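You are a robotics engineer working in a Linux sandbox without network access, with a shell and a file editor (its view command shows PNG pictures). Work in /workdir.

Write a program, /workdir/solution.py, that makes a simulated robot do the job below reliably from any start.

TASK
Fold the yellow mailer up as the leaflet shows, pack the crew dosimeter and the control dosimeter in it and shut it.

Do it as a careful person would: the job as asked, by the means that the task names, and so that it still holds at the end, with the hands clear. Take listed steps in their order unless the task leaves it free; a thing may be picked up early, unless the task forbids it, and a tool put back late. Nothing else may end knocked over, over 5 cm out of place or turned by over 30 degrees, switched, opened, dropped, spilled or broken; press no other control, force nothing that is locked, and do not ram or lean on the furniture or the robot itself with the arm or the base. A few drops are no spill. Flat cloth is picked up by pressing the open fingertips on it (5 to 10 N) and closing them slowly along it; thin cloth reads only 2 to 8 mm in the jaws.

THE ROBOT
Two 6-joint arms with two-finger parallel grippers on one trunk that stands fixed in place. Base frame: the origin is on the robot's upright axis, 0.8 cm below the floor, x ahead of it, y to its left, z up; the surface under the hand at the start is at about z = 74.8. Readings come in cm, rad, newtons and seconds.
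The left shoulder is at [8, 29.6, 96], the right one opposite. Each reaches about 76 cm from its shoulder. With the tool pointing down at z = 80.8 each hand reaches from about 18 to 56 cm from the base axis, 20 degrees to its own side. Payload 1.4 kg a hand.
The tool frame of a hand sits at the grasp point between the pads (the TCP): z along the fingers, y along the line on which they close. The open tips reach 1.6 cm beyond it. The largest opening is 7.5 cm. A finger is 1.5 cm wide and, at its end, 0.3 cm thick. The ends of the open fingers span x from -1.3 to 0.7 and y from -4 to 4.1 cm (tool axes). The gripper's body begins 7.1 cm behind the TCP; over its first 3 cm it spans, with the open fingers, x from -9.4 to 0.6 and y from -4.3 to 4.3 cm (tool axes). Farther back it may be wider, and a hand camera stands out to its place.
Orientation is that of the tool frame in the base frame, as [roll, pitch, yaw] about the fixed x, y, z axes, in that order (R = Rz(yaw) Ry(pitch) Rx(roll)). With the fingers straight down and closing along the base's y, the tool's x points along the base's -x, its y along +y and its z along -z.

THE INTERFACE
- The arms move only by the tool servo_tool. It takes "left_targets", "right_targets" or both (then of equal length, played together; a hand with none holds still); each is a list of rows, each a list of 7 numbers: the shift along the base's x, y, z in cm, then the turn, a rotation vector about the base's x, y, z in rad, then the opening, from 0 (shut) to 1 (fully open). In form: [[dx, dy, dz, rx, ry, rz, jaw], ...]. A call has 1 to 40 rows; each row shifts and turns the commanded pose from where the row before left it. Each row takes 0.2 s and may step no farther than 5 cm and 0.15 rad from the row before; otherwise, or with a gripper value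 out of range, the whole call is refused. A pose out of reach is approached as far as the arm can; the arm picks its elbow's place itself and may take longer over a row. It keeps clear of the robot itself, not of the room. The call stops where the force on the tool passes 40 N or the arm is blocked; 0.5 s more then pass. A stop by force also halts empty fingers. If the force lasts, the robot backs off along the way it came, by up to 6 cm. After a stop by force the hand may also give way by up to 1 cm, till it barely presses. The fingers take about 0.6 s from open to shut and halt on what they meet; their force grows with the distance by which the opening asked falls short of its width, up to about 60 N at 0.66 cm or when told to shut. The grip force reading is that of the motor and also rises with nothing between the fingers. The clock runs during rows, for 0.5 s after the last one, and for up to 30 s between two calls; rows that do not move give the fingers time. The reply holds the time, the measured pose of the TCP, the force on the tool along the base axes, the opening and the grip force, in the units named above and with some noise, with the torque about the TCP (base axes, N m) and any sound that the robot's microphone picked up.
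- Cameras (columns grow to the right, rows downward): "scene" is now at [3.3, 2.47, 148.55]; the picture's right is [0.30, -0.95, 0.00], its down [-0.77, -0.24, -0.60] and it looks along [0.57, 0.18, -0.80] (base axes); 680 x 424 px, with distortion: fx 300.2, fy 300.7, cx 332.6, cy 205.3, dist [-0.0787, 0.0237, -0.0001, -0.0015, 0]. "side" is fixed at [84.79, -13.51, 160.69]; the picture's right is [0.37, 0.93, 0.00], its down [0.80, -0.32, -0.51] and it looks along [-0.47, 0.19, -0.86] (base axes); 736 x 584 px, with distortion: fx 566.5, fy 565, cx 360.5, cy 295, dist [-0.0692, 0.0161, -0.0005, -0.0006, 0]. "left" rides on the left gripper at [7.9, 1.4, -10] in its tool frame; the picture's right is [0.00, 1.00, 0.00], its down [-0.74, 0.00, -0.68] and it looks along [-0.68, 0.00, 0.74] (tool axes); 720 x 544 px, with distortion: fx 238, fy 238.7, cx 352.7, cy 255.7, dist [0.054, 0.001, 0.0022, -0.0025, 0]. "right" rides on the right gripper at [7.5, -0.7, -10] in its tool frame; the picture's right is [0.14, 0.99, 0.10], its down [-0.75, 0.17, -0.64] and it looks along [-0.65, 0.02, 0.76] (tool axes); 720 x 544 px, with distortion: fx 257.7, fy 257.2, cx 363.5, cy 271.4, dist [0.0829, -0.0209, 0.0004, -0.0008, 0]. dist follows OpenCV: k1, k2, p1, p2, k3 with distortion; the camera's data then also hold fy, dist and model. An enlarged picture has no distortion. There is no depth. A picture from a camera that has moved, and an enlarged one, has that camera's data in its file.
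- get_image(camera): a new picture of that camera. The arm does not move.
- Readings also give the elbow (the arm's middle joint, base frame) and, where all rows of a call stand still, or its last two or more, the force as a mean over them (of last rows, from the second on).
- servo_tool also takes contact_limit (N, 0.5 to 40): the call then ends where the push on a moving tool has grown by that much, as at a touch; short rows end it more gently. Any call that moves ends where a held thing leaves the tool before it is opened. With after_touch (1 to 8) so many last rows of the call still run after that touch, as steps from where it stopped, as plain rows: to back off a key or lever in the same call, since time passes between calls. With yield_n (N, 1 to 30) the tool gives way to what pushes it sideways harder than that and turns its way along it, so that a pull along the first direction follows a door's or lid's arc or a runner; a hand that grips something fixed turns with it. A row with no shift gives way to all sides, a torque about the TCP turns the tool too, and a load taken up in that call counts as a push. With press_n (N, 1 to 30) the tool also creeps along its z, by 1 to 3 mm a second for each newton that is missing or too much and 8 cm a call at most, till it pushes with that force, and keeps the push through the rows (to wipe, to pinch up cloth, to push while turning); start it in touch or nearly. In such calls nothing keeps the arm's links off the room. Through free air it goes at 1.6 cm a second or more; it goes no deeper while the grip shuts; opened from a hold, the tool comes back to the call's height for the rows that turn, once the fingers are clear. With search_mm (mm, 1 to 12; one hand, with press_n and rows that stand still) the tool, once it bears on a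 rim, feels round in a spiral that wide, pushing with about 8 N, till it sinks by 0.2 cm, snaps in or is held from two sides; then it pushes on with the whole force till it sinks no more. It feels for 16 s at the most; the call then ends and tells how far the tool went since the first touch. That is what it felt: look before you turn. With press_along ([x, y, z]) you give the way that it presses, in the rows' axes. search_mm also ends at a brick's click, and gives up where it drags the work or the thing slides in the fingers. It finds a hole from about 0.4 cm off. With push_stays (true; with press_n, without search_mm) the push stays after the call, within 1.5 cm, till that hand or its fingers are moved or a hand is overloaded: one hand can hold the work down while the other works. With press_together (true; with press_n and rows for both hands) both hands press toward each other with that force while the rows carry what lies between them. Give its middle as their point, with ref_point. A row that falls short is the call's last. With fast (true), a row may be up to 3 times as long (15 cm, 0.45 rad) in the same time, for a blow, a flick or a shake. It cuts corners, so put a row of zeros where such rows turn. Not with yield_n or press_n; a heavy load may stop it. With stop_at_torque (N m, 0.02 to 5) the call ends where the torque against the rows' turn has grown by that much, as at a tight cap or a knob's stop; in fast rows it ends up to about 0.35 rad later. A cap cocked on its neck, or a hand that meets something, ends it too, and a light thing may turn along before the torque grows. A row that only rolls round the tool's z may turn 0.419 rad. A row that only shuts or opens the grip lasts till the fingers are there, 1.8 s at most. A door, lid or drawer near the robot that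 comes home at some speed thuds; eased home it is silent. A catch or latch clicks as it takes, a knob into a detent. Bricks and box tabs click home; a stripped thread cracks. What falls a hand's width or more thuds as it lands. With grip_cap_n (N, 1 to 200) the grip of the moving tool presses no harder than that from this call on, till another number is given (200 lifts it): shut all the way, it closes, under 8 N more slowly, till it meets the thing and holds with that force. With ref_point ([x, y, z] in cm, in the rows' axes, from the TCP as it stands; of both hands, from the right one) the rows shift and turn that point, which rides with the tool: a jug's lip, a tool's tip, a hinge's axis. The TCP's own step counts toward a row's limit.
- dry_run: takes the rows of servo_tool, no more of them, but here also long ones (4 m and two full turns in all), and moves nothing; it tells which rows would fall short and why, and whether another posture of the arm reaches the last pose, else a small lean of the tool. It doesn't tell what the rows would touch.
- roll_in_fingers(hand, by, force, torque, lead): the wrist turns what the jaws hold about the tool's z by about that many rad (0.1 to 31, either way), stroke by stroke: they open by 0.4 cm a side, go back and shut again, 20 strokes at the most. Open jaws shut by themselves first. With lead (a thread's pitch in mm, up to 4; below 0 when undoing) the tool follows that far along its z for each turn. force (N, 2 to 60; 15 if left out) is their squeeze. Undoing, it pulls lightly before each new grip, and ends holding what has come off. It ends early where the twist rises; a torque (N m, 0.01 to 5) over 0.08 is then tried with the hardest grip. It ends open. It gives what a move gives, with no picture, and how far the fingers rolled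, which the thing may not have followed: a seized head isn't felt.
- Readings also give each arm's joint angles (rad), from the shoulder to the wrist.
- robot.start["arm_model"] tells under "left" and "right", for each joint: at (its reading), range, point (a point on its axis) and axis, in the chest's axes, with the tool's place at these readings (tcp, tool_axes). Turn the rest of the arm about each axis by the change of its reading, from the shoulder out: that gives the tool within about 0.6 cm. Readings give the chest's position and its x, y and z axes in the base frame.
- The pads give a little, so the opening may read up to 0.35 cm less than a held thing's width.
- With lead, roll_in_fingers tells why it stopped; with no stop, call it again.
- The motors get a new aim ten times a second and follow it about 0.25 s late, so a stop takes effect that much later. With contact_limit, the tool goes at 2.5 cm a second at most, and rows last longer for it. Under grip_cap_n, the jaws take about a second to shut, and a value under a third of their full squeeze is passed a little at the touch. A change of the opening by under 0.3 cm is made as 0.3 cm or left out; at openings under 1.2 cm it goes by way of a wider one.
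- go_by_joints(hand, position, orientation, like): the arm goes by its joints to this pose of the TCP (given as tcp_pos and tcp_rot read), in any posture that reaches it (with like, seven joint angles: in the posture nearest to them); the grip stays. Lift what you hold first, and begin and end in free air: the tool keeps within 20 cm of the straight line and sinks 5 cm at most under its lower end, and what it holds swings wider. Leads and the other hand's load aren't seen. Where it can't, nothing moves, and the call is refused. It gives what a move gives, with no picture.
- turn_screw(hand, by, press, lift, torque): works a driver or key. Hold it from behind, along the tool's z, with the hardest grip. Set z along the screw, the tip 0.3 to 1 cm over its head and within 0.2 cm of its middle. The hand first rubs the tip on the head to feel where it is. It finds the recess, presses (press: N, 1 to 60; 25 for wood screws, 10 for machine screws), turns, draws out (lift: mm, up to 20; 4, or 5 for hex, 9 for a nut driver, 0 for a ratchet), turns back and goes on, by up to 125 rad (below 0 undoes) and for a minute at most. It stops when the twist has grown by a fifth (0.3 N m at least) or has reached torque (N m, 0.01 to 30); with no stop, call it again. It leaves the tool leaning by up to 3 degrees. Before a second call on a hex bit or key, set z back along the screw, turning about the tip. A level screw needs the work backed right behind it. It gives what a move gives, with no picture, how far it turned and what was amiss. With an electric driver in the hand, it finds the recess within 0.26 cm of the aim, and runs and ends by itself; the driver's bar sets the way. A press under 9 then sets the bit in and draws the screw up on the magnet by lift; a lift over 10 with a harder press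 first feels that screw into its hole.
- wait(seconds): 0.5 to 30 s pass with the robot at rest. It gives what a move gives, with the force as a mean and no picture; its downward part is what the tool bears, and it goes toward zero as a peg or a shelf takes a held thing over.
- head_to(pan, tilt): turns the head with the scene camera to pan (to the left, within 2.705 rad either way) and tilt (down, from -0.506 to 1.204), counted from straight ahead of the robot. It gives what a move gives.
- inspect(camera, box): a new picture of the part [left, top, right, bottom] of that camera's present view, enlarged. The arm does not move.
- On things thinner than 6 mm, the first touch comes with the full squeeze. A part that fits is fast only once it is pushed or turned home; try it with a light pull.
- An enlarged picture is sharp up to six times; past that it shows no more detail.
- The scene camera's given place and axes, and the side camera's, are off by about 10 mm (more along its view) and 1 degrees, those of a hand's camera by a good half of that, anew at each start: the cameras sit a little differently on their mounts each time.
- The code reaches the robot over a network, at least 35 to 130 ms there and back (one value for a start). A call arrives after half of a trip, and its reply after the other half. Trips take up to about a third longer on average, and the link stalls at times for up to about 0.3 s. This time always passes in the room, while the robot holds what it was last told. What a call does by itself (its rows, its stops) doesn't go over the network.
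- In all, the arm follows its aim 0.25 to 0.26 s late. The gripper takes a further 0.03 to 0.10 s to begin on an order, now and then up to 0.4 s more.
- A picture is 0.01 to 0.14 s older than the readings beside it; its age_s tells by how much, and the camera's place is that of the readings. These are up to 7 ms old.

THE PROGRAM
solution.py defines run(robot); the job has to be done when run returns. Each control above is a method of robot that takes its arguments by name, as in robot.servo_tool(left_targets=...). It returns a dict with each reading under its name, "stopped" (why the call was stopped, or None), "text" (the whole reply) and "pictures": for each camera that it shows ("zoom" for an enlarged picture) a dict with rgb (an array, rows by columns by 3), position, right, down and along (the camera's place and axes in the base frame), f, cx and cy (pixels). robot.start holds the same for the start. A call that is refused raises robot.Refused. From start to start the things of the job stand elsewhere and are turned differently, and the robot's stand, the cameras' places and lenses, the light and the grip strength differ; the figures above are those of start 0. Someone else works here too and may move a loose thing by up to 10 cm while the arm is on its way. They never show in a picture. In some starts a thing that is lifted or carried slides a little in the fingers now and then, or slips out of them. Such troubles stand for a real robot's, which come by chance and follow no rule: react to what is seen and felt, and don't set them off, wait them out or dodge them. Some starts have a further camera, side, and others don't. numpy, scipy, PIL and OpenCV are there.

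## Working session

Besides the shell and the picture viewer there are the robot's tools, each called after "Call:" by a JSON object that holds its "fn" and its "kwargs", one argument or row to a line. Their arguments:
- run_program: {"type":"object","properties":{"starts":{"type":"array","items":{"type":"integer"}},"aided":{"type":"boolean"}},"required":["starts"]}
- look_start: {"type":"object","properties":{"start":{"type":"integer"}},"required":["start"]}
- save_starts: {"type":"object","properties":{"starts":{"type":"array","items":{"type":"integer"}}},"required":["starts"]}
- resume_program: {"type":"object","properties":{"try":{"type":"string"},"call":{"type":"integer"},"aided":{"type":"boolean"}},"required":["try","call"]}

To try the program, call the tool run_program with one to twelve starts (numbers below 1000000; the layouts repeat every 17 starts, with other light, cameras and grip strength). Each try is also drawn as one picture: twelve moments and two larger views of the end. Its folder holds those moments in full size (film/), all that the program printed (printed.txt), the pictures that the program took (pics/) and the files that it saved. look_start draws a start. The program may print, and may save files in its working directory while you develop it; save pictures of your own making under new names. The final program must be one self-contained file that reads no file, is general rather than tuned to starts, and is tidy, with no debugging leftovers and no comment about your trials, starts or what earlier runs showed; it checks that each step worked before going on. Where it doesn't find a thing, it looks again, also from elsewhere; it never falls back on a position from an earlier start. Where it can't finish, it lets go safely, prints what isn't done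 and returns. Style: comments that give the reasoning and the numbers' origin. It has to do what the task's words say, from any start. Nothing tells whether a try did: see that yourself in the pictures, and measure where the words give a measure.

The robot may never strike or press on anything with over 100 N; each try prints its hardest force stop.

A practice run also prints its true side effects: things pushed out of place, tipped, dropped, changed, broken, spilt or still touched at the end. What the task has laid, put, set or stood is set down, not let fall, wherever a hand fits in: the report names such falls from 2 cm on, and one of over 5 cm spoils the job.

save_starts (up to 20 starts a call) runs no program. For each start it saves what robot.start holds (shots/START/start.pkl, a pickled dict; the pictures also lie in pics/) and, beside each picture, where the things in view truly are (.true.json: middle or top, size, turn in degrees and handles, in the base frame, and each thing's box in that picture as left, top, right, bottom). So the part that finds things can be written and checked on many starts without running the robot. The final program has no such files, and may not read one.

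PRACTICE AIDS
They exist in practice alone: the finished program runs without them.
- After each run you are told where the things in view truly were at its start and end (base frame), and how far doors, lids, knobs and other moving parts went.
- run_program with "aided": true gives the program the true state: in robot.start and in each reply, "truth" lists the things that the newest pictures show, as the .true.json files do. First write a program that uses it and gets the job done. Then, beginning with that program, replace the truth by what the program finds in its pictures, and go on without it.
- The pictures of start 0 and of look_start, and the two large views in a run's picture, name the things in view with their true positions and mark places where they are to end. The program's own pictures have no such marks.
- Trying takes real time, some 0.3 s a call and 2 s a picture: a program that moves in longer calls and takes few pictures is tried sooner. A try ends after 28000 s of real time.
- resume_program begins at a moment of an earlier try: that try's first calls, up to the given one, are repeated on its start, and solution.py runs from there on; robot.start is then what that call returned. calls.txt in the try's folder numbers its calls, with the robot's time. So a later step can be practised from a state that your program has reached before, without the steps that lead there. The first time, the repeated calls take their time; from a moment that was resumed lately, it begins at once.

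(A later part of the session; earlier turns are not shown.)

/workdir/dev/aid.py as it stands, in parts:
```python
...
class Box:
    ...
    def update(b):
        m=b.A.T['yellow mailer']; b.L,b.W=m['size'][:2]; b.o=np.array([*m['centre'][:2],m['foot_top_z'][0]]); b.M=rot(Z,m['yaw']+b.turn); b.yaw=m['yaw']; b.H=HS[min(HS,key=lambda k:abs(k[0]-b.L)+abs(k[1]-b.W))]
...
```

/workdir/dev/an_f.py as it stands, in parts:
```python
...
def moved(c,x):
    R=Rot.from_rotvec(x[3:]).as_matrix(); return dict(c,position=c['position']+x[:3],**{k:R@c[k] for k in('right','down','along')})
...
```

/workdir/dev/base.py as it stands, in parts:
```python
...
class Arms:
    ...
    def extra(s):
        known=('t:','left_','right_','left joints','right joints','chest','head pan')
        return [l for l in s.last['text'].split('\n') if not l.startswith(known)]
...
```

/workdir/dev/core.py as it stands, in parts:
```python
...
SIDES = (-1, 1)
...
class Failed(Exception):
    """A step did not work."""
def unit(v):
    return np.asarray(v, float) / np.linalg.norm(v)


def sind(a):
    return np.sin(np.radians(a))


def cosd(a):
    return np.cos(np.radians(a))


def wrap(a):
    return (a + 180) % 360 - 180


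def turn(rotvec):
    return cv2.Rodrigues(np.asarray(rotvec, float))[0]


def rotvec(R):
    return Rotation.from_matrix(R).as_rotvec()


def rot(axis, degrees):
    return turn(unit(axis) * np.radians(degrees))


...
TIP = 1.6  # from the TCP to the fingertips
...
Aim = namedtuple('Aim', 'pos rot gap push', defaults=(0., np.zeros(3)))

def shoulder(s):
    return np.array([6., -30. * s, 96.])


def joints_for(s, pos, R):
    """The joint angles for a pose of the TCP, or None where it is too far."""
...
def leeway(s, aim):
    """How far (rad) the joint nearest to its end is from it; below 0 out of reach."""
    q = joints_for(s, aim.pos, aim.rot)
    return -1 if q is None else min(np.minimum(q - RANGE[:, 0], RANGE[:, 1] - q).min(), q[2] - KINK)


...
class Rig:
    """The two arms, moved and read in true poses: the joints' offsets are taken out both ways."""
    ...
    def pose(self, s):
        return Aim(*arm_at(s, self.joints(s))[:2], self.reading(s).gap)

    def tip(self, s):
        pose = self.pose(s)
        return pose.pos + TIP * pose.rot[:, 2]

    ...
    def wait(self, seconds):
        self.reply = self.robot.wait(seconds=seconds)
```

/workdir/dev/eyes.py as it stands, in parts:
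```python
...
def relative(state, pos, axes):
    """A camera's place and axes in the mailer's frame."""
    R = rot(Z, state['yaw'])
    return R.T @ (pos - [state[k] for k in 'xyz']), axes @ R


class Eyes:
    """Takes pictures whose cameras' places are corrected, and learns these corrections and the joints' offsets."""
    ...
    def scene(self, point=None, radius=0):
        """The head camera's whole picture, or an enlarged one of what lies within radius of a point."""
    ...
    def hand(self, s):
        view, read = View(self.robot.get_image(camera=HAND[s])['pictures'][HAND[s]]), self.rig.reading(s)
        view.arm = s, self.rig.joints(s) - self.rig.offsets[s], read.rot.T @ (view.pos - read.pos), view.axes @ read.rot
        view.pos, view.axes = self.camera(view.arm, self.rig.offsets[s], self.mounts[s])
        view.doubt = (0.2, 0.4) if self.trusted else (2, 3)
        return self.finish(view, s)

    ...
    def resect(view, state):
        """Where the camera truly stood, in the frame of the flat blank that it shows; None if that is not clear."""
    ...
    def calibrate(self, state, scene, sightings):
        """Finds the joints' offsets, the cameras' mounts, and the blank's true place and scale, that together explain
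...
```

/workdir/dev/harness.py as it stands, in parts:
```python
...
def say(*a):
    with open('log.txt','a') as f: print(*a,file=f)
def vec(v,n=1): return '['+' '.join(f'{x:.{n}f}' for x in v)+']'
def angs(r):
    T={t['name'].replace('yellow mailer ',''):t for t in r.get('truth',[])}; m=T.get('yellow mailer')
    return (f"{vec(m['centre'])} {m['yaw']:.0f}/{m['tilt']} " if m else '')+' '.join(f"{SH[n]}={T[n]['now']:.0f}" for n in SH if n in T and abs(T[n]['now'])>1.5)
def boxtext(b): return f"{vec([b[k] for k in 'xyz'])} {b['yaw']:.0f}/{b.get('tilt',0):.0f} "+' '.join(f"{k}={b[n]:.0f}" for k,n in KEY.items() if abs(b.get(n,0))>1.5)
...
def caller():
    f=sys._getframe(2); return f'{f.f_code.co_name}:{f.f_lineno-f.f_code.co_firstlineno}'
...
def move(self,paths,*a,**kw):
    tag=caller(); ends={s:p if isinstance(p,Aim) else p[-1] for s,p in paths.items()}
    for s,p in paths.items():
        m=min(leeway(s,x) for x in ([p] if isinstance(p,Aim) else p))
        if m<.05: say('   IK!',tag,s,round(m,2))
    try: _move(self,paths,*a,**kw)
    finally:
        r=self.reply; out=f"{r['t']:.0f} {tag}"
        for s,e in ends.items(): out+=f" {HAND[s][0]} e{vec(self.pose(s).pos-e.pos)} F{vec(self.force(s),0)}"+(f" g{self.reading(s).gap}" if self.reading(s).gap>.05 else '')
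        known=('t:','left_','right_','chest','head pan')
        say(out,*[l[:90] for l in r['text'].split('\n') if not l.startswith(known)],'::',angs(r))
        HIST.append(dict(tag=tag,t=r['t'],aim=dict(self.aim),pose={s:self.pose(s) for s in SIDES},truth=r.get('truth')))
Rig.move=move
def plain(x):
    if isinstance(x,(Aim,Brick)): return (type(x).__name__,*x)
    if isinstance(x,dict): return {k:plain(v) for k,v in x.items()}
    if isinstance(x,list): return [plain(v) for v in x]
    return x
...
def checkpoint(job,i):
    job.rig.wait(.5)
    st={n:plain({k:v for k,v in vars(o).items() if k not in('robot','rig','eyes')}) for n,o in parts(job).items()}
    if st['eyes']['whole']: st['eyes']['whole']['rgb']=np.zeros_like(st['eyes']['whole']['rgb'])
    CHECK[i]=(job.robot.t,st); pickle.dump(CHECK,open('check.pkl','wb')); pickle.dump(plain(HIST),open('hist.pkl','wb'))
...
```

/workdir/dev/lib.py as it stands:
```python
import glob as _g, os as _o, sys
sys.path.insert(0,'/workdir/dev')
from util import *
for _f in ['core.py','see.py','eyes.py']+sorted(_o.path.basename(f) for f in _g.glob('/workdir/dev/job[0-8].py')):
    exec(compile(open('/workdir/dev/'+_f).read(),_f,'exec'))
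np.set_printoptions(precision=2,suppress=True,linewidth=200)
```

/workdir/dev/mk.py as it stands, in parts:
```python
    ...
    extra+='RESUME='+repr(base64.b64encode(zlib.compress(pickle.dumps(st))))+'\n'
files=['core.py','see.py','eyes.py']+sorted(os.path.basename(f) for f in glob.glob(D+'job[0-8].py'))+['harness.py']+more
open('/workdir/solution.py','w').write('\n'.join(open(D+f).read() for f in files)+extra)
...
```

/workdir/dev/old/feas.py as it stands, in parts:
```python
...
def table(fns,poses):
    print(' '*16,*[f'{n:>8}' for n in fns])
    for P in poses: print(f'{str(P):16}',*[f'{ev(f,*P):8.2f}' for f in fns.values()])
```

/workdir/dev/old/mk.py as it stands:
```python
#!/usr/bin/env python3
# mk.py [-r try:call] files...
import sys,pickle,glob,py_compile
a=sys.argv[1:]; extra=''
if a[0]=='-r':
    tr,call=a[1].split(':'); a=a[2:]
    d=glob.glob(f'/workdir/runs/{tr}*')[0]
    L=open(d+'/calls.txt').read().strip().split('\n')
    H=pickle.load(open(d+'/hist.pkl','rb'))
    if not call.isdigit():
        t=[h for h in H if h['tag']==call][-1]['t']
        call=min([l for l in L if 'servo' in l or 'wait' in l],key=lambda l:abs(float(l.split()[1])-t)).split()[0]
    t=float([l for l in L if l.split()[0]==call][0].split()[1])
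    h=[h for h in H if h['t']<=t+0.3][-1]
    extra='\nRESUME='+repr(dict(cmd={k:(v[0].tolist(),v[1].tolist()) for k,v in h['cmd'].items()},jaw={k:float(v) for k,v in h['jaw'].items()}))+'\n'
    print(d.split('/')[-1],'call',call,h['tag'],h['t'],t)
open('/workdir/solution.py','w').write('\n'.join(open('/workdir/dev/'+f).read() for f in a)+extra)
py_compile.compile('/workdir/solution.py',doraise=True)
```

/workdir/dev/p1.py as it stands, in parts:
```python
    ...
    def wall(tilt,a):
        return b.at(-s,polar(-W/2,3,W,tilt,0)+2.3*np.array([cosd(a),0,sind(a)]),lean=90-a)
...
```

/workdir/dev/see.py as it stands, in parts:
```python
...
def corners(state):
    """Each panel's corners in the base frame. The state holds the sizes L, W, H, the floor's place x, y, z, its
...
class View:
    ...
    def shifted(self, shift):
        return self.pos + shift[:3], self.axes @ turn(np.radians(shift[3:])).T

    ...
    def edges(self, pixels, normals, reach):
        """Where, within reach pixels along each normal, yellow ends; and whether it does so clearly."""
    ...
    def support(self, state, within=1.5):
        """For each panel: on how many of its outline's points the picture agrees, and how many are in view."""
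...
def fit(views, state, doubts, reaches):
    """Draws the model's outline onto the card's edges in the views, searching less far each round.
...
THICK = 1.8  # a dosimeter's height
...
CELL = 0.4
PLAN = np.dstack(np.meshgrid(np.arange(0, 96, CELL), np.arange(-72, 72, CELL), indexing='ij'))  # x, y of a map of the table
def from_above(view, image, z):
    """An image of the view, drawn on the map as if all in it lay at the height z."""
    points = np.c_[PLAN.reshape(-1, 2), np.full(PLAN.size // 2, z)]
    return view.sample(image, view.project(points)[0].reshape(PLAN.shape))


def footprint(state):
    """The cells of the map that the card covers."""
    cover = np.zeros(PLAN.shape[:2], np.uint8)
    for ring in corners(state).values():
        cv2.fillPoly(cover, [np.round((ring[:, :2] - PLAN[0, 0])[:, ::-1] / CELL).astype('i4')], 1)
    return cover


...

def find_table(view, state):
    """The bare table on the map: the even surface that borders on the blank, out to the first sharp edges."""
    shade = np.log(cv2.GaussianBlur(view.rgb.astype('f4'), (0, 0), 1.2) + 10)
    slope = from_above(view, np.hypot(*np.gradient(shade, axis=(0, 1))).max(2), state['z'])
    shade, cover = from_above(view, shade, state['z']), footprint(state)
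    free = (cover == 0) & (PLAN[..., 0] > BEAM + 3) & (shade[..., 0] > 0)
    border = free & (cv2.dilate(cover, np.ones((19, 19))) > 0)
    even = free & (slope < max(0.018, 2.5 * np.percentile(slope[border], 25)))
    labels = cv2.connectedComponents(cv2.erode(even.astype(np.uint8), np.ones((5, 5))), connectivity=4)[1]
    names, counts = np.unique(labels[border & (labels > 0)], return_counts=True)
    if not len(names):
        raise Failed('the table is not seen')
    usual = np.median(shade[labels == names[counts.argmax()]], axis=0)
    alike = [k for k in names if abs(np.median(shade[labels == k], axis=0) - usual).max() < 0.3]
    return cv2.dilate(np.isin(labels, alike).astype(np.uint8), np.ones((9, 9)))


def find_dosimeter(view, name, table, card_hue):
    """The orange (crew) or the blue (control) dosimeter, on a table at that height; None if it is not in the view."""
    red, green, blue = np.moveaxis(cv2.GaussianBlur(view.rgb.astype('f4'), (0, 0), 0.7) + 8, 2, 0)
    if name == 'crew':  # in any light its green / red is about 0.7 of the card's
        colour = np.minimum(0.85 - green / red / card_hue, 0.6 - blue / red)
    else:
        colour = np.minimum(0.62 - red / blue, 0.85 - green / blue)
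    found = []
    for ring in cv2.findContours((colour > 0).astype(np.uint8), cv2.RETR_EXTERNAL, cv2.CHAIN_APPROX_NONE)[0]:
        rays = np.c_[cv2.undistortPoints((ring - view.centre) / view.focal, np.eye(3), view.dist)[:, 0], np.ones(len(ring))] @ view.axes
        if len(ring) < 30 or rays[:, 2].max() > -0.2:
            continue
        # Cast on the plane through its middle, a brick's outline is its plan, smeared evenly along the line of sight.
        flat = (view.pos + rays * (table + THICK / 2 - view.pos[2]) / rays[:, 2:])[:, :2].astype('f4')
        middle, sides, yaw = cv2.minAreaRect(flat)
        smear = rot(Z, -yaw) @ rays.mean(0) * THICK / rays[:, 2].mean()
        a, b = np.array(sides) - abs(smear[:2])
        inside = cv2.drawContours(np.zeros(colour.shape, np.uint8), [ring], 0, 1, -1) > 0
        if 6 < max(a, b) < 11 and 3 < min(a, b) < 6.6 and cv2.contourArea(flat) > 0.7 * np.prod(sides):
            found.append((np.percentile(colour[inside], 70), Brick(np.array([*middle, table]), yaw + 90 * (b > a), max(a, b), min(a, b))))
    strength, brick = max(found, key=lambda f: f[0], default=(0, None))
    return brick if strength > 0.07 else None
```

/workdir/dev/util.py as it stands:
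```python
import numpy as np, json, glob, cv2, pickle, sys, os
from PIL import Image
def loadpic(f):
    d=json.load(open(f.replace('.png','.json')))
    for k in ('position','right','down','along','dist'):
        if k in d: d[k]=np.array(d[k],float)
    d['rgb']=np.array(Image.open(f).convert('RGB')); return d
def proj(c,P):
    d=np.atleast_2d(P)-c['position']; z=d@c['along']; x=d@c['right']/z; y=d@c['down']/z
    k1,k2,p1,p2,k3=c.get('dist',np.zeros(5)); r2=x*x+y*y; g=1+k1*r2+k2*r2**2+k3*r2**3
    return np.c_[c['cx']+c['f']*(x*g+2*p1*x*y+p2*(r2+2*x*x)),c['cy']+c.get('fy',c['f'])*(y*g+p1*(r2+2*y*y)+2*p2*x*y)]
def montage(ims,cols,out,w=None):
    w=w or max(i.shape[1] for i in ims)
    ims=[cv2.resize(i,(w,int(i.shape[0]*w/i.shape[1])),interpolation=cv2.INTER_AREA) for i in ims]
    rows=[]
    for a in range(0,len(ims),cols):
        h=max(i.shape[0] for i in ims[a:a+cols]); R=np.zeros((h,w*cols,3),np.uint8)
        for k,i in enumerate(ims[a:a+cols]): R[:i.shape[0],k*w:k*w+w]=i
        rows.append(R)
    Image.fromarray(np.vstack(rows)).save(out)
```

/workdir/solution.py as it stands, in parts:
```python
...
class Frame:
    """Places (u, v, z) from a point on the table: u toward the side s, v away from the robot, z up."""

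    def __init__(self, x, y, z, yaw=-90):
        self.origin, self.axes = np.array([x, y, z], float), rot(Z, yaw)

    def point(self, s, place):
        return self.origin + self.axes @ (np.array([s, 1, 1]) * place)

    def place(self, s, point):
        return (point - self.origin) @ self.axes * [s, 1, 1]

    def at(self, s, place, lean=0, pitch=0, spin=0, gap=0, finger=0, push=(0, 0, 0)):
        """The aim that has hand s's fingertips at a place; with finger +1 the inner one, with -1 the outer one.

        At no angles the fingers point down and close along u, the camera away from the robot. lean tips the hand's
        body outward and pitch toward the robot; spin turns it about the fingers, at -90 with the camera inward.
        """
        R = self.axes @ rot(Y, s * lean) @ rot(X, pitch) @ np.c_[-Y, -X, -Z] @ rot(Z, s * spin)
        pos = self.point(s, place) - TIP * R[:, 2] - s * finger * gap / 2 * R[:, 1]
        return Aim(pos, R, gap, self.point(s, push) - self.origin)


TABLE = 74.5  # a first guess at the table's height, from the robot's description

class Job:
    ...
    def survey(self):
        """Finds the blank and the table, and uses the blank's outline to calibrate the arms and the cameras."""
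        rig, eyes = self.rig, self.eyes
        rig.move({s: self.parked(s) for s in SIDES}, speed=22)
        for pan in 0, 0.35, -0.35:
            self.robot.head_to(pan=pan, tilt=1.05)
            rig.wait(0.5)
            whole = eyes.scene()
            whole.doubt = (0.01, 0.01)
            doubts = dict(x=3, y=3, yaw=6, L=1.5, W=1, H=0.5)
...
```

```bash
cd /workdir/dev; python3 - <<'E'
s=open('see.py').read()
a=s.index('def footprint'); b=s.index('def find_table')
s=s[:a]+'''def drawn(rings):
    """The cells of the map that these polygons cover."""
    cover = np.zeros(PLAN.shape[:2], np.uint8)
    for ring in rings:
        cv2.fillPoly(cover, [np.round((np.array(ring)[:, :2] - PLAN[0, 0])[:, ::-1] / CELL).astype('i4')], 1)
    return cover


def depth_in(region):
    """How far each cell lies inside a region of the map."""
    return CELL * cv2.distanceTransform(region.astype(np.uint8), cv2.DIST_L2, 5)


def find_mailer(view, state, doubts):
    """Slides and turns the mailer's silhouette over the map till it covers most yellow and least else."""
    yellow = from_above(view, view.yellow, state['z'])
    card = np.sort(yellow.ravel())[-int(200 / CELL ** 2)]  # however it is folded, more card than this shows
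    votes = np.clip((yellow / card - 0.7) * 6, -1, 1).astype('f4')
    guesses = []
    for yaw in range(-180, 180, 6):
        shadows = [view.pos + (ring - view.pos) * (state['z'] - view.pos[2]) / (ring[:, 2:] - view.pos[2])
                   for ring in corners({**state, 'x': 40, 'y': 0, 'yaw': yaw}).values()]
        stencil = drawn(shadows)[20:180, 100:260].astype('f4')  # 32 cm each way from that place
        stencil -= 0.7 * cv2.GaussianBlur(stencil, (0, 0), 5) * (stencil == 0)
        score = cv2.filter2D(votes, -1, stencil, borderType=cv2.BORDER_CONSTANT)
        x, y = PLAN[np.unravel_index(score.argmax(), score.shape)]
        guesses.append((score.max(), {**state, 'x': x, 'y': y, 'yaw': yaw}))
    peaks = [g for g, a, b in zip(guesses, guesses[1:] + guesses, guesses[-1:] + guesses) if g[0] >= max(a[0], b[0])]
    fits = [fit([view], guess, dict(doubts, x=3, y=3, yaw=6), (10, 8, 5, 3, 2))[0]
            for _, guess in sorted(peaks, key=lambda g: -g[0])[:4]]
    return max(fits, key=lambda found: sum(view.support(found).values())[0])


'''+s[b:]
s=s.replace("footprint(state)\n    free","drawn(corners(state).values())\n    free")
s=s.replace('"""The bare table on the map: the even surface that borders on the blank, out to the first sharp edges."""','"""The table on the map: the even surface that borders on the blank, out to its edges and to the leaflet."""')
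s=s.replace("""    return cv2.dilate(np.isin(labels, alike).astype(np.uint8), np.ones((9, 9)))
""","""    bare = cv2.dilate(np.isin(labels, alike).astype(np.uint8), np.ones((9, 9)))
    # The table goes on under the blank and the dosimeters, but not where the blank overhangs it.
    hull = cv2.fillConvexPoly(np.zeros_like(bare), cv2.convexHull(cv2.findNonZero(bare)), 1)
    return hull & cv2.morphologyEx(bare | cover, cv2.MORPH_CLOSE, np.ones((45, 45)))
""")
s=s.replace("3 < min(a, b) < 6.6 and cv2.contourArea(flat) > 0.7 * np.prod(sides)","2.2 < min(a, b) < 6.6 and cv2.contourArea(cv2.convexHull(flat)) > 0.7 * np.prod(sides) and (drawn([flat]) & table).any()")
s=s.replace('def find_dosimeter(view, name, table, card_hue):\n    """The orange (crew) or the blue (control) dosimeter, on a table at that height; None if it is not in the view."""','def find_dosimeter(view, name, table, z, card_hue):\n    """The orange (crew) or the blue (control) dosimeter, lying at the height z; None if it is not in the view."""')
s=s.replace("(table + THICK / 2 - view.pos[2])","(z + THICK / 2 - view.pos[2])").replace("np.array([*middle, table])","np.array([*middle, z])")
open('see.py','w').write(s)
s=open('harness.py').read()
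s=s.replace("known=('t:','left_','right_',","known=('t:','left_','right_','left joints','right joints',")
s=s.replace("def plain(x):",'''_look=Job.look
def look(self,*a,**kw):
    tag=caller()
    try: return _look(self,*a,**kw)
    finally: say('   LOOK',tag,vec(self.agreed,0),boxtext(self.box),'  TRUE',angs(self.robot.last))
Job.look=look
def plain(x):''')
s=s.replace("{k:v for k,v in vars(o).items() if k not in('robot','rig','eyes')}","{k:v for k,v in vars(o).items() if k not in('robot','rig','eyes','views')}")
open('harness.py','w').write(s)
E
cat > job0.py <<'E'

# ---------------------------------------------------------------- the job

class Frame:
    """Places (u, v, z) from a point on the table: u toward the side s, v away from the robot, z up."""

    def __init__(self, x, y, z, yaw=-90):
        self.origin, self.axes = np.array([x, y, z], float), rot(Z, yaw)

    def point(self, s, place):
        return self.origin + self.axes @ (np.array([s, 1, 1]) * place)

    def place(self, s, point):
        return (point - self.origin) @ self.axes * [s, 1, 1]

    def swung(self, pivot, degrees):
        """This frame with its z tipped toward the robot, about a crease that runs along u through the pivot."""
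        frame = Frame(*self.origin)
        frame.axes = self.axes @ rot(X, degrees)
        frame.origin += (self.axes - frame.axes) @ pivot
        return frame

    def at(self, s, place, lean=0, pitch=0, spin=0, gap=0, finger=0, push=(0, 0, 0)):
        """The aim that has hand s's fingertips at a place; with finger +1 the inner one, with -1 the outer one.

        At no angles the fingers point down and close along u, the camera away from the robot. lean tips the hand's
        body outward and pitch toward the robot; spin turns it about the fingers, at -90 with the camera outward.
        """
        R = self.axes @ rot(Y, s * lean) @ rot(X, pitch) @ np.c_[-Y, -X, -Z] @ rot(Z, s * spin)
        pos = self.point(s, place) - TIP * R[:, 2] - s * finger * gap / 2 * R[:, 1]
        return Aim(pos, R, gap, self.point(s, push) - self.origin)


def polar(u, v, r, angle, behind=0):
    """The place r out on a flap that is hinged at u and raised by that angle, or so far behind its outer face."""
    return np.array([u + r * cosd(angle) + behind * sind(angle), v, 0.1 + r * sind(angle) - behind * min(cosd(angle), 0)])


TABLE = 74.5  # a first guess at the table's height, from the robot's description
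PLACE = dict(x=1.5, y=1.5, yaw=5)


class Job:
    def __init__(self, robot):
        self.robot, self.rig = robot, Rig(robot)
        self.eyes = Eyes(self.rig)
        self.box = dict(L=17.2, W=11.9, H=5.2, z=TABLE)  # a mailer of middling size, till this one is measured

    @property
    def sizes(self):
        return self.box['L'], self.box['W'], self.box['H']

    def frame(self, turned=0):
        return Frame(self.box['x'], self.box['y'], self.box['z'] - 0.1, self.box['yaw'] + turned)

    def parked(self, s):
        return Frame(24, 0, 0).at(s, (48, 0, 94))

    def aside(self, s):
        return Frame(32, 0, self.box['z']).at(s, (36, 0, 14), 15)

    def eased(self, s):
        """The aim at which a hand that pushes stays where it is and pushes no more."""
        return self.rig.aim[s]._replace(pos=self.rig.pose(s).pos, push=0 * Z)

    def lifted(self, s, by):
        return [self.eased(s), moved(self.eased(s), by * Z)]

    def press(self, s, frame, place, force, lean, over=4):
        at = lambda z, push=0: frame.at(s, (*place, z), lean, push=-push * Z)
        self.rig.move({s: [at(over), at(1.3)]})
        self.rig.move({s: [at(0.4), at(0.4, force)]}, speed=4, hold=0.4)

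    def look(self, doubts, expected={}, hands=()):
        """Measures the entries of the mailer's state that doubts names, starting from what is expected of them."""
        state = {**self.box, **expected}
        for wide in False, True:
            if wide:  # it is not where it should be
                state = find_mailer(self.eyes.scene(), state, doubts)
            points = np.vstack(list(corners(state).values()))
            middle = (points.min(0) + points.max(0)) / 2
            self.views = [self.eyes.scene(middle, np.linalg.norm(points - middle, axis=1).max() + 4)]
            self.views += [self.eyes.hand(s) for s in hands]
            found = fit(self.views, state, doubts, (24, 16, 10, 6, 3))[0]
            hits, seen = self.agreed = sum(self.views[0].support(found, 2.5).values())
            if hits > max(25, 0.55 * seen):
                self.box = found
                return found
        raise Failed('the mailer does not look as it should')

    def survey(self):
        """Finds the blank and the table, and uses the blank's outline to calibrate the arms and the cameras."""
        rig, eyes = self.rig, self.eyes
        rig.move({s: self.parked(s) for s in SIDES}, speed=22)
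        for pan in 0, 0.05, 0.3, -0.3:
            self.robot.head_to(pan=pan, tilt=1.05)
            rig.wait(0.5)
            whole, doubts = eyes.scene(), dict(PLACE, L=1.5, W=1, H=0.5)
            whole.doubt = (0.01, 0.01)
            box = find_mailer(whole, self.box, doubts)
            middle = corners(box)['back'].mean(0)
            zoom = eyes.scene(middle, 30)
            box, (shift,) = fit([zoom], box, doubts, (10, 6, 3, 2))

            def lies_there():
                view = eyes.scene(middle, 30)
                view.pos, view.axes = view.shifted(shift)
                hits, seen = sum(view.support(box).values())
                return hits > max(150, 0.7 * seen)

            if lies_there():
                sightings = [self.sight(s, box) for s in SIDES]
                if lies_there() and min(map(len, sightings)) >= 4:
                    break
        else:
            raise Failed('the flat mailer is not made out')
        self.box = eyes.calibrate(box, (zoom, relative(box, *zoom.shifted(shift))), sum(sightings, []))
        eyes.trusted = True
        whole = eyes.scene()
        self.table = find_table(whole, self.box) & (abs(PLAN[..., 1] - middle[1]) < 56)
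        red, green, _ = np.median(from_above(whole, whole.rgb, box['z'])[drawn(corners(self.box).values()) > 0], axis=0) + 8
        self.hue = green / red

    def sight(self, s, box):
        """Pictures of the blank from a hand's camera, in the postures that the work will use."""
        over, sightings = Frame(np.clip(box['x'], 36, 40), -s * np.clip(-s * box['y'], 0, 8), TABLE), []
        for place, angles in (((6, -2, 14), (0, 0, 0)), ((14, -4, 12), (45, 0, 0)), ((12, 0, 8), (36, 0, -90)),
                              ((4, 3, 14), (25, -12, -90)), ((4, 0, 10), (25, 35, -90)), ((-4, -4, 8), (0, 0, -45)),
                              ((5, 0, 7), (-20, 10, 0)), ((8, 0, 6), (0, 30, 0)), ((8, 0, 8), (48, 28, 30))):
            self.rig.move({s: over.at(s, place, *angles)}, speed=20, hold=0.4)
            view = self.eyes.hand(s)
            resection = self.eyes.resect(view, box)
            if resection:
                sightings.append((view, resection))
        self.rig.move({s: self.parked(s)}, speed=22, hold=0.4)
        return sightings

    # ------------------------------------------------------------ making room

    def edge(self, *ys):
        """The x of the table's front edge, where it is farthest among these y."""
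        return max(CELL * self.table[:, round((y - PLAN[0, 0, 1]) / CELL)].argmax() for y in ys)

    def dosimeter(self, name, z=0):
        for _ in range(2):
            brick = find_dosimeter(self.eyes.scene(), name, self.table, self.box['z'] + z, self.hue)
            brick = brick and find_dosimeter(self.eyes.scene(brick.foot, 13), name, self.table, self.box['z'] + z, self.hue)
            if brick:
                return brick
            self.rig.move({s: self.parked(s) for s in SIDES}, speed=20, hold=0.4)
        raise Failed(f'the {name} dosimeter is not seen')

    def shove(self, brick, goal):
        """Slides a dosimeter over the table with a fingertip on its top, leaning the hand as far as the reach needs."""
        s = 1 if brick.foot[1] + goal[1] < 0 else -1
        way = np.array([*goal, brick.foot[2]]) - brick.foot

        def at(share, z, push=0 * Z):
            foot = brick.foot + share * way
            back = shoulder(s) - foot
            frame = Frame(*foot, np.degrees(np.arctan2(s * back[1], s * back[0])))
            lean = np.interp(np.hypot(*back[:2]), (35, 70), (10, 58))
            return frame.at(s, (0, 0, THICK + z), lean)._replace(push=push)

        self.rig.move({s: [at(0, 7), at(0, 1.2)]}, speed=18)
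        self.rig.move({s: [at(0, 0.2), at(0, 0.2, -4 * Z)] + [at(t, 0.2, 2 * unit(way) - 4 * Z) for t in np.linspace(0.1, 1, 6)]}, speed=7)
        self.rig.move({s: self.lifted(s, 6) + [self.parked(s)]}, speed=18, hold=0.2)

    def way(self, goal, share):
        """The flat blank's state at a share of its way to the goal (x, y, yaw), turning about its back crease."""
        turns = [self.box['yaw'] + t * wrap(goal[2] - self.box['yaw']) for t in (0, 1, share[1])]
        first, last, now = (rot(Z, yaw)[:2, 1] * self.box['W'] / 2 for yaw in turns)
        x, y = (1 - share[0]) * (first + [self.box['x'], self.box['y']]) + share[0] * (last + goal[:2]) - now
        return {**self.box, 'x': x, 'y': y, 'yaw': turns[2]}

    def make_room(self):
        """Chooses the side to which the lid is to point, and slides the dosimeters out of the way of card and hands."""
        goals = {s: (max(35, self.edge(10 * s, -30 * s) + 5), 4 * s, 90 + 90 * s) for s in SIDES}
        s = self.lid_side = min(SIDES, key=lambda s: abs(wrap(goals[s][2] - self.box['yaw'])) + 15 * goals[s][0])
        self.lane, self.home = goals[s], max(39, self.edge(-8, 8) + self.box['W'] / 2 + 1)
        rings = [ring for t in np.linspace(0, 1, 12) for ring in corners(self.way(self.lane, (t, t))).values()]
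        # Where the palms come down near the table: at the lid's end, and later at both side flaps.
        for x, left, right in (self.lane[0], 26 * s, -39 * s), (self.home, 32, -32):
            rings.append([(x - 11, left), (x + 4, left), (x + 4, right), (x - 11, right)])
        rings.append([(self.home + 20 * cosd(a), 22 * sind(a)) for a in range(0, 360, 15)])
        spare = np.minimum(depth_in(drawn(rings) == 0) - 5.5, depth_in(self.table) - 5)
        near = np.hypot(PLAN[..., 0] - 6, abs(PLAN[..., 1]) - 30)
        spots = PLAN[(spare > 2) & (near > 26) & (near < 62)]
        for name in 'crew', 'control':
            for _ in range(3):
                brick = self.dosimeter(name)
                cell = tuple(np.round((brick.foot[:2] - PLAN[0, 0]) / CELL).astype(int))
                if depth_in(drawn(rings) == 0)[cell] > 5.5:
                    break
                self.shove(brick, spots[np.linalg.norm(spots - brick.foot[:2], axis=1).argmin()])

    def slide(self):
        """Drags the blank into its lane with a fingertip of each hand, turning it by at most 60 degrees a stroke."""
        rig, (L, W, H) = self.rig, self.sizes
        spots = np.array([(x, y, 0) for x in range(-18, 19, 2) for y in range(-10, 26, 2)
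                          if abs(x) < L / 2 - 2.5 and 2.5 - W / 2 - H < y < 1.5 * W + H - 1 or abs(y) < W / 2 - 2 and abs(x) < L / 2 + H])
        box = self.look(PLACE)
        for _ in range(6):
            miss = abs(wrap(self.lane[2] - box['yaw']))
            if miss < 6 and np.hypot(box['x'] - self.lane[0], box['y'] - self.lane[1]) < 1.7:
                return
            states = [self.way(self.lane, (t, t / np.ceil(miss / 60 + 0.01))) for t in np.linspace(0, 1, 7)]
            paths = np.array([spots @ rot(Z, state['yaw']).T + [state[k] for k in 'xyz'] for state in states])
            # The best pair of spots stays on the table and within reach, with room between the hands.
            front = max(33, self.edge(-15, 15) + 2)
            left, right = (np.minimum(paths[..., 0] - front, 47 - np.linalg.norm((paths - shoulder(s))[..., :2], axis=2)).min(0) for s in SIDES)
            score = np.minimum(np.minimum.outer(left, right), 0.7 * ((paths[:, :, None, 1] - paths[:, None, :, 1]).min(0) - 14))
            tips = dict(zip(SIDES, (paths[:, i] for i in np.unravel_index(score.argmax(), score.shape))))
            at = lambda s, i, z, push=0 * Z: Frame(*tips[s][i]).at(s, z * Z, 10, 10)._replace(push=push)
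            rig.move({s: [at(s, 0, 7), at(s, 0, 1.2)] for s in SIDES}, speed=20)
            # 5 N down on the card takes 2 N to drag.
            rig.move({s: [at(s, 0, 0.2), at(s, 0, 0.2, -5 * Z)] + [at(s, i, 0.2, 2 * unit(tips[s][i] - tips[s][i - 1]) - 5 * Z) for i in range(1, 7)]
                      for s in SIDES}, speed=7)
            rig.move({s: self.lifted(s, 5) + [self.aside(s)] for s in SIDES}, speed=18, hold=0.2)
            box = self.look(PLACE, states[-1])
        raise Failed('the blank does not slide into place')

    # ------------------------------------------------------------ front and back wall
    # The blank lies with its lid toward hand s. Flat card gives no grip, and a fresh crease is too stiff to start
    # by a short flap's edge. So the long lid end is started first, and then levers the front wall off the table.

    def start_lid(self):
        """Pins the back wall and pushes a fingertip up along the tuck flap's edge, till that stays off the table."""
        rig, (L, W, H), s = self.rig, self.sizes, self.lid_side
        edge = lambda a: polar(W / 2 + H, 0, W - 0.2, a) + polar(0, 0, H - 0.55, 1.4 * a) - 0.2 * Z
        self.press(-s, self.frame(90 * s), (-W / 2 - 1.5, 0), 12, 25)
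        for lean in -5, -9, -2, -12, -7, -4, -10, -6:
            frame = self.frame(90 * s)
            at = lambda shift, push=0 * Z, a=0: frame.at(s, edge(a) + shift, lean - 1.05 * a, push=push)
            rig.move({s: [at(1.2 * X + 4 * Z), at(1.2 * X + 1.2 * Z)]}, speed=15)
            rig.move({s: [at(1.2 * X, -3 * Z), at(-0.8 * X, (-3, 0, -3)), at(-0.8 * X, (-5, 0, -2.5))]}, speed=4)
            touch = frame.place(s, rig.tip(s)) - edge(0)
            rig.move({s: [at(touch, 1.5 * Z - (4 + (a == 0)) * np.array([cosd(a), 0, sind(a)]), a) for a in range(0, 25, 3)]}, speed=8)
            rig.move({s: [at(touch + X + Z, a=24), self.aside(s)]}, hold=0.2)
            box = self.look(dict(PLACE, lid=5, tuck=5))
            if corners(box)['tuck'][:, 2].max() > box['z'] + 0.8:
                return
        raise Failed('the edge of the tuck flap does not come up')

    def raise_back(self):
        """Takes the tuck flap and pulls the back wall up by it, while the other hand pins the floor."""
        rig, (L, W, H), s = self.rig, self.sizes, self.lid_side
        frame, end = self.frame(90 * s), 2 * H + W - 0.75
        at = lambda r, a, lean, gap=0, push=0 * Z: frame.at(s, polar(W / 2, 0, end + r, a), lean, gap=gap, finger=-1, push=push)
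        pull = lambda a, force=0: at(-3.2, a, np.clip(88 - a, 12, 58), push=force * np.array([cosd(a), 0, sind(a)]))
        rig.move({-s: self.lifted(-s, 2)})
        self.press(-s, frame, (0.5, 0), 14, 35, over=2)
        rig.move({s: [at(3, 8, 55, 3), at(2, 2.5, 55, 3)]})
        rig.move({s: [at(1.2, 0, 55, 3, -2.5 * Z), at(-1.6, 0, 55, 3, (-3, 0, -2))]}, speed=5)
        rig.move({s: [at(-2, 7, 58, 3), at(-2.4, 15, 60, 3), at(-3.2, 24, 60, 2)]}, speed=8)
        self.pinch(s, [pull(25)], 30)
        rig.move({s: [pull(a, 3) for a in range(35, 96, 10)]}, hold=2)
        # The crease keeps some 40 degrees, so lowering the lid again tips the floor up like a seesaw.
        rig.move({s: [pull(a) for a in (90, 80, 70, 60)]})
        rig.move({-s: self.lifted(-s, 2) + [frame.at(-s, (W / 2 + H + 4, 3, 4), 45), self.aside(-s)]})
        rig.move({s: [pull(a) for a in (50, 40, 30, 20, 11)]}, speed=10, hold=0.4)
        self.look(dict(PLACE, tilt=10, back=10, lid=8, tuck=10), dict(tilt=28, back=38, lid=0, tuck=20))

    def pinch(self, s, path, force):
        self.rig.move({s: path}, speed=8, hold=1, grip_cap_n=force)

    def fold_walls(self):
        """Takes the front wall and folds both walls well past upright, as card springs back by nearly half."""
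        rig, (L, W, H), s = self.rig, self.sizes, self.lid_side
        frame, tilt = self.frame(90 * s), self.box['tilt']

        def front(a, tilt=0, out=2.3, gap=0):
            place = polar(-W / 2, 3, W, tilt) + out * np.array([cosd(a), 0, sind(a)])
            return frame.at(-s, place, min(90 - a, 57), gap=gap, push=-2 * Z * (tilt == 0))

        def back(a, lean, force=2, r=H + 1.5):
            return frame.at(s, polar(W / 2, 3, r, a, 0.3), lean, push=force * np.array([-sind(a), 0, cosd(a)]))

        rig.move({-s: [front(tilt, tilt, H + 4, 5), front(tilt, tilt, gap=5)]})
        self.pinch(-s, [front(tilt, tilt)], 30)
        free = rig.aim[s]._replace(gap=2)
        rig.move({s: [free, moved(free, 7 * frame.axes @ (s, 0, 0.4))]}, speed=8)
        rig.move({-s: [front(tilt + 12, 0.7 * tilt), front(52, 0.4 * tilt), front(65, 3)] + [front(a) for a in (80, 95, 110, 122)]}, speed=8)
        rig.move({-s: front(108)}, speed=8)
        rig.move({s: [back(18, 62, 0, 2 * H + W - 4.5), back(32, 62, 0, H + 6.5), back(55, 62, 0, H + 3), back(75, 60, 1.5)]}, speed=8)
        # The front wall bows out of the lid's way. A crease that is held bent keeps more of its bend.
        rig.move({s: [back(90, 55), back(110, 45), back(130, 38)], -s: [front(a) for a in (90, 72, 60, 50, 40)]}, speed=7)
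        rig.move({s: [back(145, 32), back(158, 30, 3)]}, speed=6)
        rig.wait(12)
        rig.move({s: [back(a, lean, 0) for a, lean in ((155, 32), (140, 36), (120, 42), (100, 50), (80, 50))]
                  + [frame.at(s, (W / 2 + 10, 0, 7), 45), self.aside(s)]}, speed=10)
        rig.move({-s: [front(a) for a in (55, 75, 90)]}, speed=8, hold=0.2)
        self.look(dict(PLACE, front=5, back=8, lid=10, tuck=10), dict(tilt=0, front=88, back=85, lid=5, tuck=5))
E
cat > job1.py <<'E'
    def turn_round(self):
        """Turns the mailer by its front wall till that faces the robot, or as far as the wrist goes."""
        rig, s, box = self.rig, -self.lid_side, self.box
        grip, first = self.eased(s), self.frame()

        def state(t, share):
            return dict(x=box['x'] + t * (self.home - box['x']), y=(1 - t) * box['y'], yaw=box['yaw'] + t * share * wrap(-90 - box['yaw']))

        def at(t, share):
            now = state(t, share)
            R = rot(Z, now['yaw'] - box['yaw'])
            return Aim(R @ (grip.pos - first.origin) + [now['x'], now['y'], first.origin[2] + 0.5], R @ grip.rot)

        share = max(k for k in np.arange(0, 1.01, 0.02) if k == 0 or leeway(s, at(1, k)) > 0.12)
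        rig.move({s: [at(t, share) for t in np.linspace(0, 1, 7)]}, speed=10)
        free = rig.aim[s]._replace(gap=5)
        rig.move({s: [free, moved(free, 6 * Z), self.aside(s)]}, hold=0.2)
        self.look(dict(PLACE, front=15, back=6, lid=8, tuck=8), dict(state(1, share), front=65))

    # ------------------------------------------------------------ ears and side walls

    def grip_front(self, s, frame, angle=89, gap=0, up=0, out=0, push=0):
        """Hand s across the front wall, near its own end and leaning out of the other hand's way."""
        L, W, H = self.sizes
        return frame.swung(-W / 2 * Y, 90 - angle).at(s, (L / 2 - 3.5, -W / 2 - out, H - 2.7 + up), 36, 0, -90, gap, push=-push * Z)

    def take_front(self, s):
        """Pinches the front wall, sets it upright and brings the mailer square before the robot."""
        rig, frame, angle = self.rig, self.frame(), self.box['front']
        out = (self.box['H'] - 1.5) * cosd(angle)
        rig.move({s: [self.grip_front(s, frame, 88, 5, up, out) for up in (5, 0.3)]})
        self.pinch(s, [self.grip_front(s, frame, 88, 5 * k, 0.3, out * (0.4 + 0.6 * k)) for k in np.linspace(1, 0, 6)], 200)
        self.box.update(x=self.home, y=0, yaw=-90, front=89)
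        rig.move({s: self.grip_front(s, self.frame(), push=2)}, speed=5, hold=0.4)
        self.look(dict(PLACE, front=3, back=6, lid=8, tuck=8))

    def let_go(self, s):
        free = self.eased(s)._replace(gap=3)
        self.rig.move({s: [self.eased(s), free, moved(free, 2 * Z - 5 * free.rot[:, 2]), self.aside(s)]}, hold=0.2)

    def fold_ears(self, s):
        """Sweeps a fingertip round each ear's crease till the ear lies nearly on its wall; it springs back to square."""
        rig, (L, W, H) = self.rig, self.sizes
        frame = self.frame()
        lean_back = 2.3 * cosd(self.box['back'])

        def back(e, r=2.9, z=2.3):
            place = (L / 2 - 0.22 + r * cosd(e) + 0.4 * sind(e), W / 2 + lean_back - r * sind(e) + 0.6 * cosd(e), z)
            turned = np.interp(e, (20, 140), (0, 1))
            return frame.at(s, place, 52, 32 * turned, 33 * turned)

        def front(e, r=3.2, z=H - 2.6):
            place = (L / 2 - 0.22 + r * cosd(e) + 0.6 * sind(e), -W / 2 + r * sind(e) - 0.4 * cosd(e), z)
            return frame.at(s, place, 36, -5, -90)

        rig.move({s: [back(-15, 10, 4), back(-18, 8), back(-40, 3.7)]})
        rig.move({s: [back(e) for e in range(0, 161, 20)]}, speed=6)
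        rig.wait(12)
        rig.move({s: [back(e) for e in (140, 115, 90)] + [back(35, 7)]}, speed=8)
        rig.move({s: [front(25, 10, 4), front(-15, 8.5), front(-30, 4)]})
        rig.move({s: [front(e) for e in range(0, 169, 24)]}, speed=6, hold=3)
        rig.move({s: [front(e) for e in (140, 115, 90)] + [front(35, 8), self.aside(s)]}, speed=10, hold=0.2)
        ears = {('back ear', s): 88, ('front ear', s): 88}
        self.look({**dict(PLACE, front=3, back=6, lid=8, tuck=8), **dict.fromkeys(ears, 10)}, ears)

    def raise_side(self, s):
        """Lifts the mailer by its front wall, gets a finger under the side flap and stands that up."""
        rig, (L, W, H) = self.rig, self.sizes
        frame, held, end = self.frame(), self.rig.aim[-s], 2 * H + 0.4
        at = lambda r, a, lean=50, pitch=20: frame.at(s, polar(L / 2, -1, end + r, a, 0.3), lean, pitch)
        rig.move({-s: moved(held, 4.5 * Z + 0.7 * frame.axes[:, 1]), s: at(3, 9)})
        rig.move({s: [at(2, 5), at(-2, 8)]}, speed=6)
        rig.move({-s: held, s: at(-2, 22)}, speed=6)
        rig.move({s: [at(-2, *pose) for pose in ((40, 48, 23), (60, 45, 26), (78, 42, 30), (92, 40, 32))]}, speed=8, hold=0.2)
        self.look({**dict(PLACE, back=6, lid=8, tuck=8), ('outer', s): 8, ('top', s): 10}, {('outer', s): 85, ('top', s): 8})

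    def roll_side(self, s):
        """With the outer finger behind the wall, the inner one rolls the flap over it and down; the jaws end as a pinch."""
        rig, (L, W, H) = self.rig, self.sizes
        frame, r = self.frame(), H - 1.8

        def over(a, lean, gap=None, force=2, up=0):
            place = (L / 2 - 0.3 - r * sind(a) + 0.3 * cosd(a), -1, H + 0.2 + r * cosd(a) + 0.15 * sind(a) + up)
            gap = gap or (r * sind(a) + 0.8) / cosd(lean)
            return frame.at(s, place, lean, 32, gap=gap, finger=1, push=-force * np.array([cosd(a), 0, sind(a)]))

        rig.move({s: [over(10, 35, 4), over(30, 30, 5.5), over(55, 25, 5.8), over(80, 22, 5.6)]}, speed=5, grip_cap_n=200)
        rig.move({s: [over(100, 15), over(120, 8), over(140, 4, force=0)]}, speed=4)
        rig.move({s: over(160, 2, force=0, up=0.7)}, speed=4)
        # The tabs click into their slots when the jaws, shut lightly, slide down the wall.
        seat = lambda force: frame.at(s, (L / 2 - 0.3, -1, H + 1 - r), 0, 32, push=-force * Z)
        rig.move({s: seat(0)}, speed=4, hold=1.6, grip_cap_n=4)
        rig.move({s: seat(10)}, speed=4, hold=0.6, grip_cap_n=3)
        free = self.eased(s)._replace(gap=2.5)
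        rig.move({s: [self.eased(s), free, moved(free, -6 * free.rot[:, 2]), self.aside(s)]}, hold=0.2, grip_cap_n=200)
        self.look({**dict(PLACE, back=6, lid=8, tuck=8), ('outer', s): 8, ('inner', s): 10}, {('outer', s): 90, ('top', s): 90, ('inner', s): 90})
E
python3 - <<'E'
s=open('/workdir/dev/core.py').read()
s=s.replace('''def shoulder(s):''','''def moved(aim, shift):
    return aim._replace(pos=aim.pos + shift)


def shoulder(s):''')
open('/workdir/dev/core.py','w').write(s)
E
cat > steps.txt <<'E'
survey() make_room() slide() start_lid() raise_back() fold_walls() turn_round()
take_front(-1) fold_ears(1) raise_side(1) roll_side(1) let_go(-1)
take_front(1) fold_ears(-1) raise_side(-1) roll_side(-1) let_go(1)
E
cat > mock.py <<'E'
"""Runs the steps on kinematics alone and reports the least leeway."""
from lib import *
import sys
LOW={}
def mmove(self,paths,speed=12,hold=0,**kw):
    f=sys._getframe(1)
    while f.f_code.co_name in('pinch','press'): f=f.f_back
    tag=f'{f.f_code.co_name}:{f.f_lineno-f.f_code.co_firstlineno}'
    for s,p in paths.items():
        p=[self.aim[s]]+([p] if isinstance(p,Aim) else p)
        for a,b in zip(p,p[1:]):
            for t in (.33,.67,1):
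                c=Aim(a.pos+t*(b.pos-a.pos),turn(t*rotvec(b.rot@a.rot.T))@a.rot); m=leeway(s,c)
                pts=c.pos+np.array([[9.8,2,-13],[9.8,-2,-13],[9.8,0,-10],[-10,4.5,-8],[-10,-4.5,-8],[-8,0,-16]])@c.rot.T
                beam=min([x-17 for x,y,z in pts if z<91 and abs(y)<40]+[9])
                o=LOW.setdefault(tag,[9,None,9,None])
                if m<o[0]: o[:2]=m,(CASE,s,joints_for(s,c.pos,c.rot))
                if beam<o[2]: o[2:]=beam,CASE
        self.aim[s]=p[-1]
Rig.move=mmove; Rig.wait=lambda s,t:0; Rig.pose=lambda self,s:self.aim[s]
def mk(L,W,H,z):
    j=Job.__new__(Job); j.rig=Rig.__new__(Rig); j.box=dict(L=L,W=W,H=H,z=z); j.rig.aim={s:j.aside(s) for s in SIDES}; j.rig.reply=dict(text='click'); j.rig.heard='click'
    j.rig.reading=lambda s:j.rig.aim[s]._replace(gap=.13)
    return j
def mlook(self,doubts,expected={},hands=()):
    self.box={**self.box,**expected}
    if 'lid' in doubts: self.box.setdefault('lid',5)
    return self.box
Job.look=mlook
if __name__=='__main__':
    steps=open('steps.txt').read().split()[3:]
    for D in ((15.6,12.7,5.7),(17.4,10.6,4.7),(18.4,11.8,5.8)):
        for z in (73,75):
            for x1,x2 in ((34,39),(41,44)):
                CASE=(D,z,x1,x2); j=mk(*D,z); j.lid_side=1; j.home=x2; j.box.update(x=x1,y=4,yaw=180)
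                for st in steps:
                    if not st.startswith('pack'): exec('j.'+st)
    for k,o in LOW.items():
        if o[0]<.12: print(k,round(o[0],2),o[1])
        if o[2]<1: print(k,'beam',round(o[2],1),o[3])
E
python3 mock.py
```

```text
Traceback (most recent call last):
  File "/workdir/dev/mock.py", line 2, in <module>
    from lib import *
  File "/workdir/dev/lib.py", line 5, in <module>
    exec(compile(open('/workdir/dev/'+_f).read(),_f,'exec'))
         ~~~~~~~^^^^^^^^^^^^^^^^^^^^^^^^^^^^^^^^^^^^^^^^^^^
  File "job1.py", line 1
    def turn_round(self):
IndentationError: unexpected indent
```

```bash
cd /workdir/dev; cat > lib.py <<'E'
import glob as _g, os as _o, sys
sys.path.insert(0,'/workdir/dev')
from util import *
open('/tmp/all.py','w').write('\n'.join(open('/workdir/dev/'+_f).read() for _f in ['core.py','see.py','eyes.py']+sorted(_o.path.basename(f) for f in _g.glob('/workdir/dev/job[0-8].py'))))
exec(compile(open('/tmp/all.py').read(),'/tmp/all.py','exec'))
np.set_printoptions(precision=2,suppress=True,linewidth=200)
E
python3 mock.py
```

```text
raise_back:12 0.04 (((15.6, 12.7, 5.7), 75, 41, 44), 1, array([0.58, 0.85, 0.68, 1.49, 1.4 , 0.59]))
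raise_back:14 0.06 (((15.6, 12.7, 5.7), 75, 41, 44), 1, array([0.57, 0.83, 0.72, 1.48, 1.39, 0.58]))
fold_walls:16 -1 (((15.6, 12.7, 5.7), 73, 41, 44), -1, None)
fold_walls:17 -1 (((15.6, 12.7, 5.7), 75, 41, 44), -1, None)
```

```bash
cd /workdir/dev; python3 - <<'E'
s=open('job0.py').read()
s=s.replace("""        rig.move({-s: [front(tilt + 12, 0.7 * tilt), front(52, 0.4 * tilt), front(65, 3)] + [front(a) for a in (80, 95, 110, 122)]}, speed=8)
        rig.move({-s: front(108)}, speed=8)
""","""        over = [front(a) for a in range(80, 123, 7) if leeway(-s, front(a)) > 0.08]
        rig.move({-s: [front(tilt + 12, 0.7 * tilt), front(52, 0.4 * tilt), front(65, 3)] + over}, speed=8)
        rig.move({-s: front(98)}, speed=8)
""")
open('job0.py','w').write(s)
E
python3 mock.py; python3 mk.py -x x_touch.py ..let_go
```

```text
raise_back:12 0.04 (((15.6, 12.7, 5.7), 75, 41, 44), 1, array([0.58, 0.85, 0.68, 1.49, 1.4 , 0.59]))
raise_back:14 0.06 (((15.6, 12.7, 5.7), 75, 41, 44), 1, array([0.57, 0.83, 0.72, 1.48, 1.39, 0.58]))
fold_walls:17 0.11 (((17.4, 10.6, 4.7), 75, 34, 39), -1, array([0.73, 1.16, 0.95, 1.43, 1.98, 0.81]))
```

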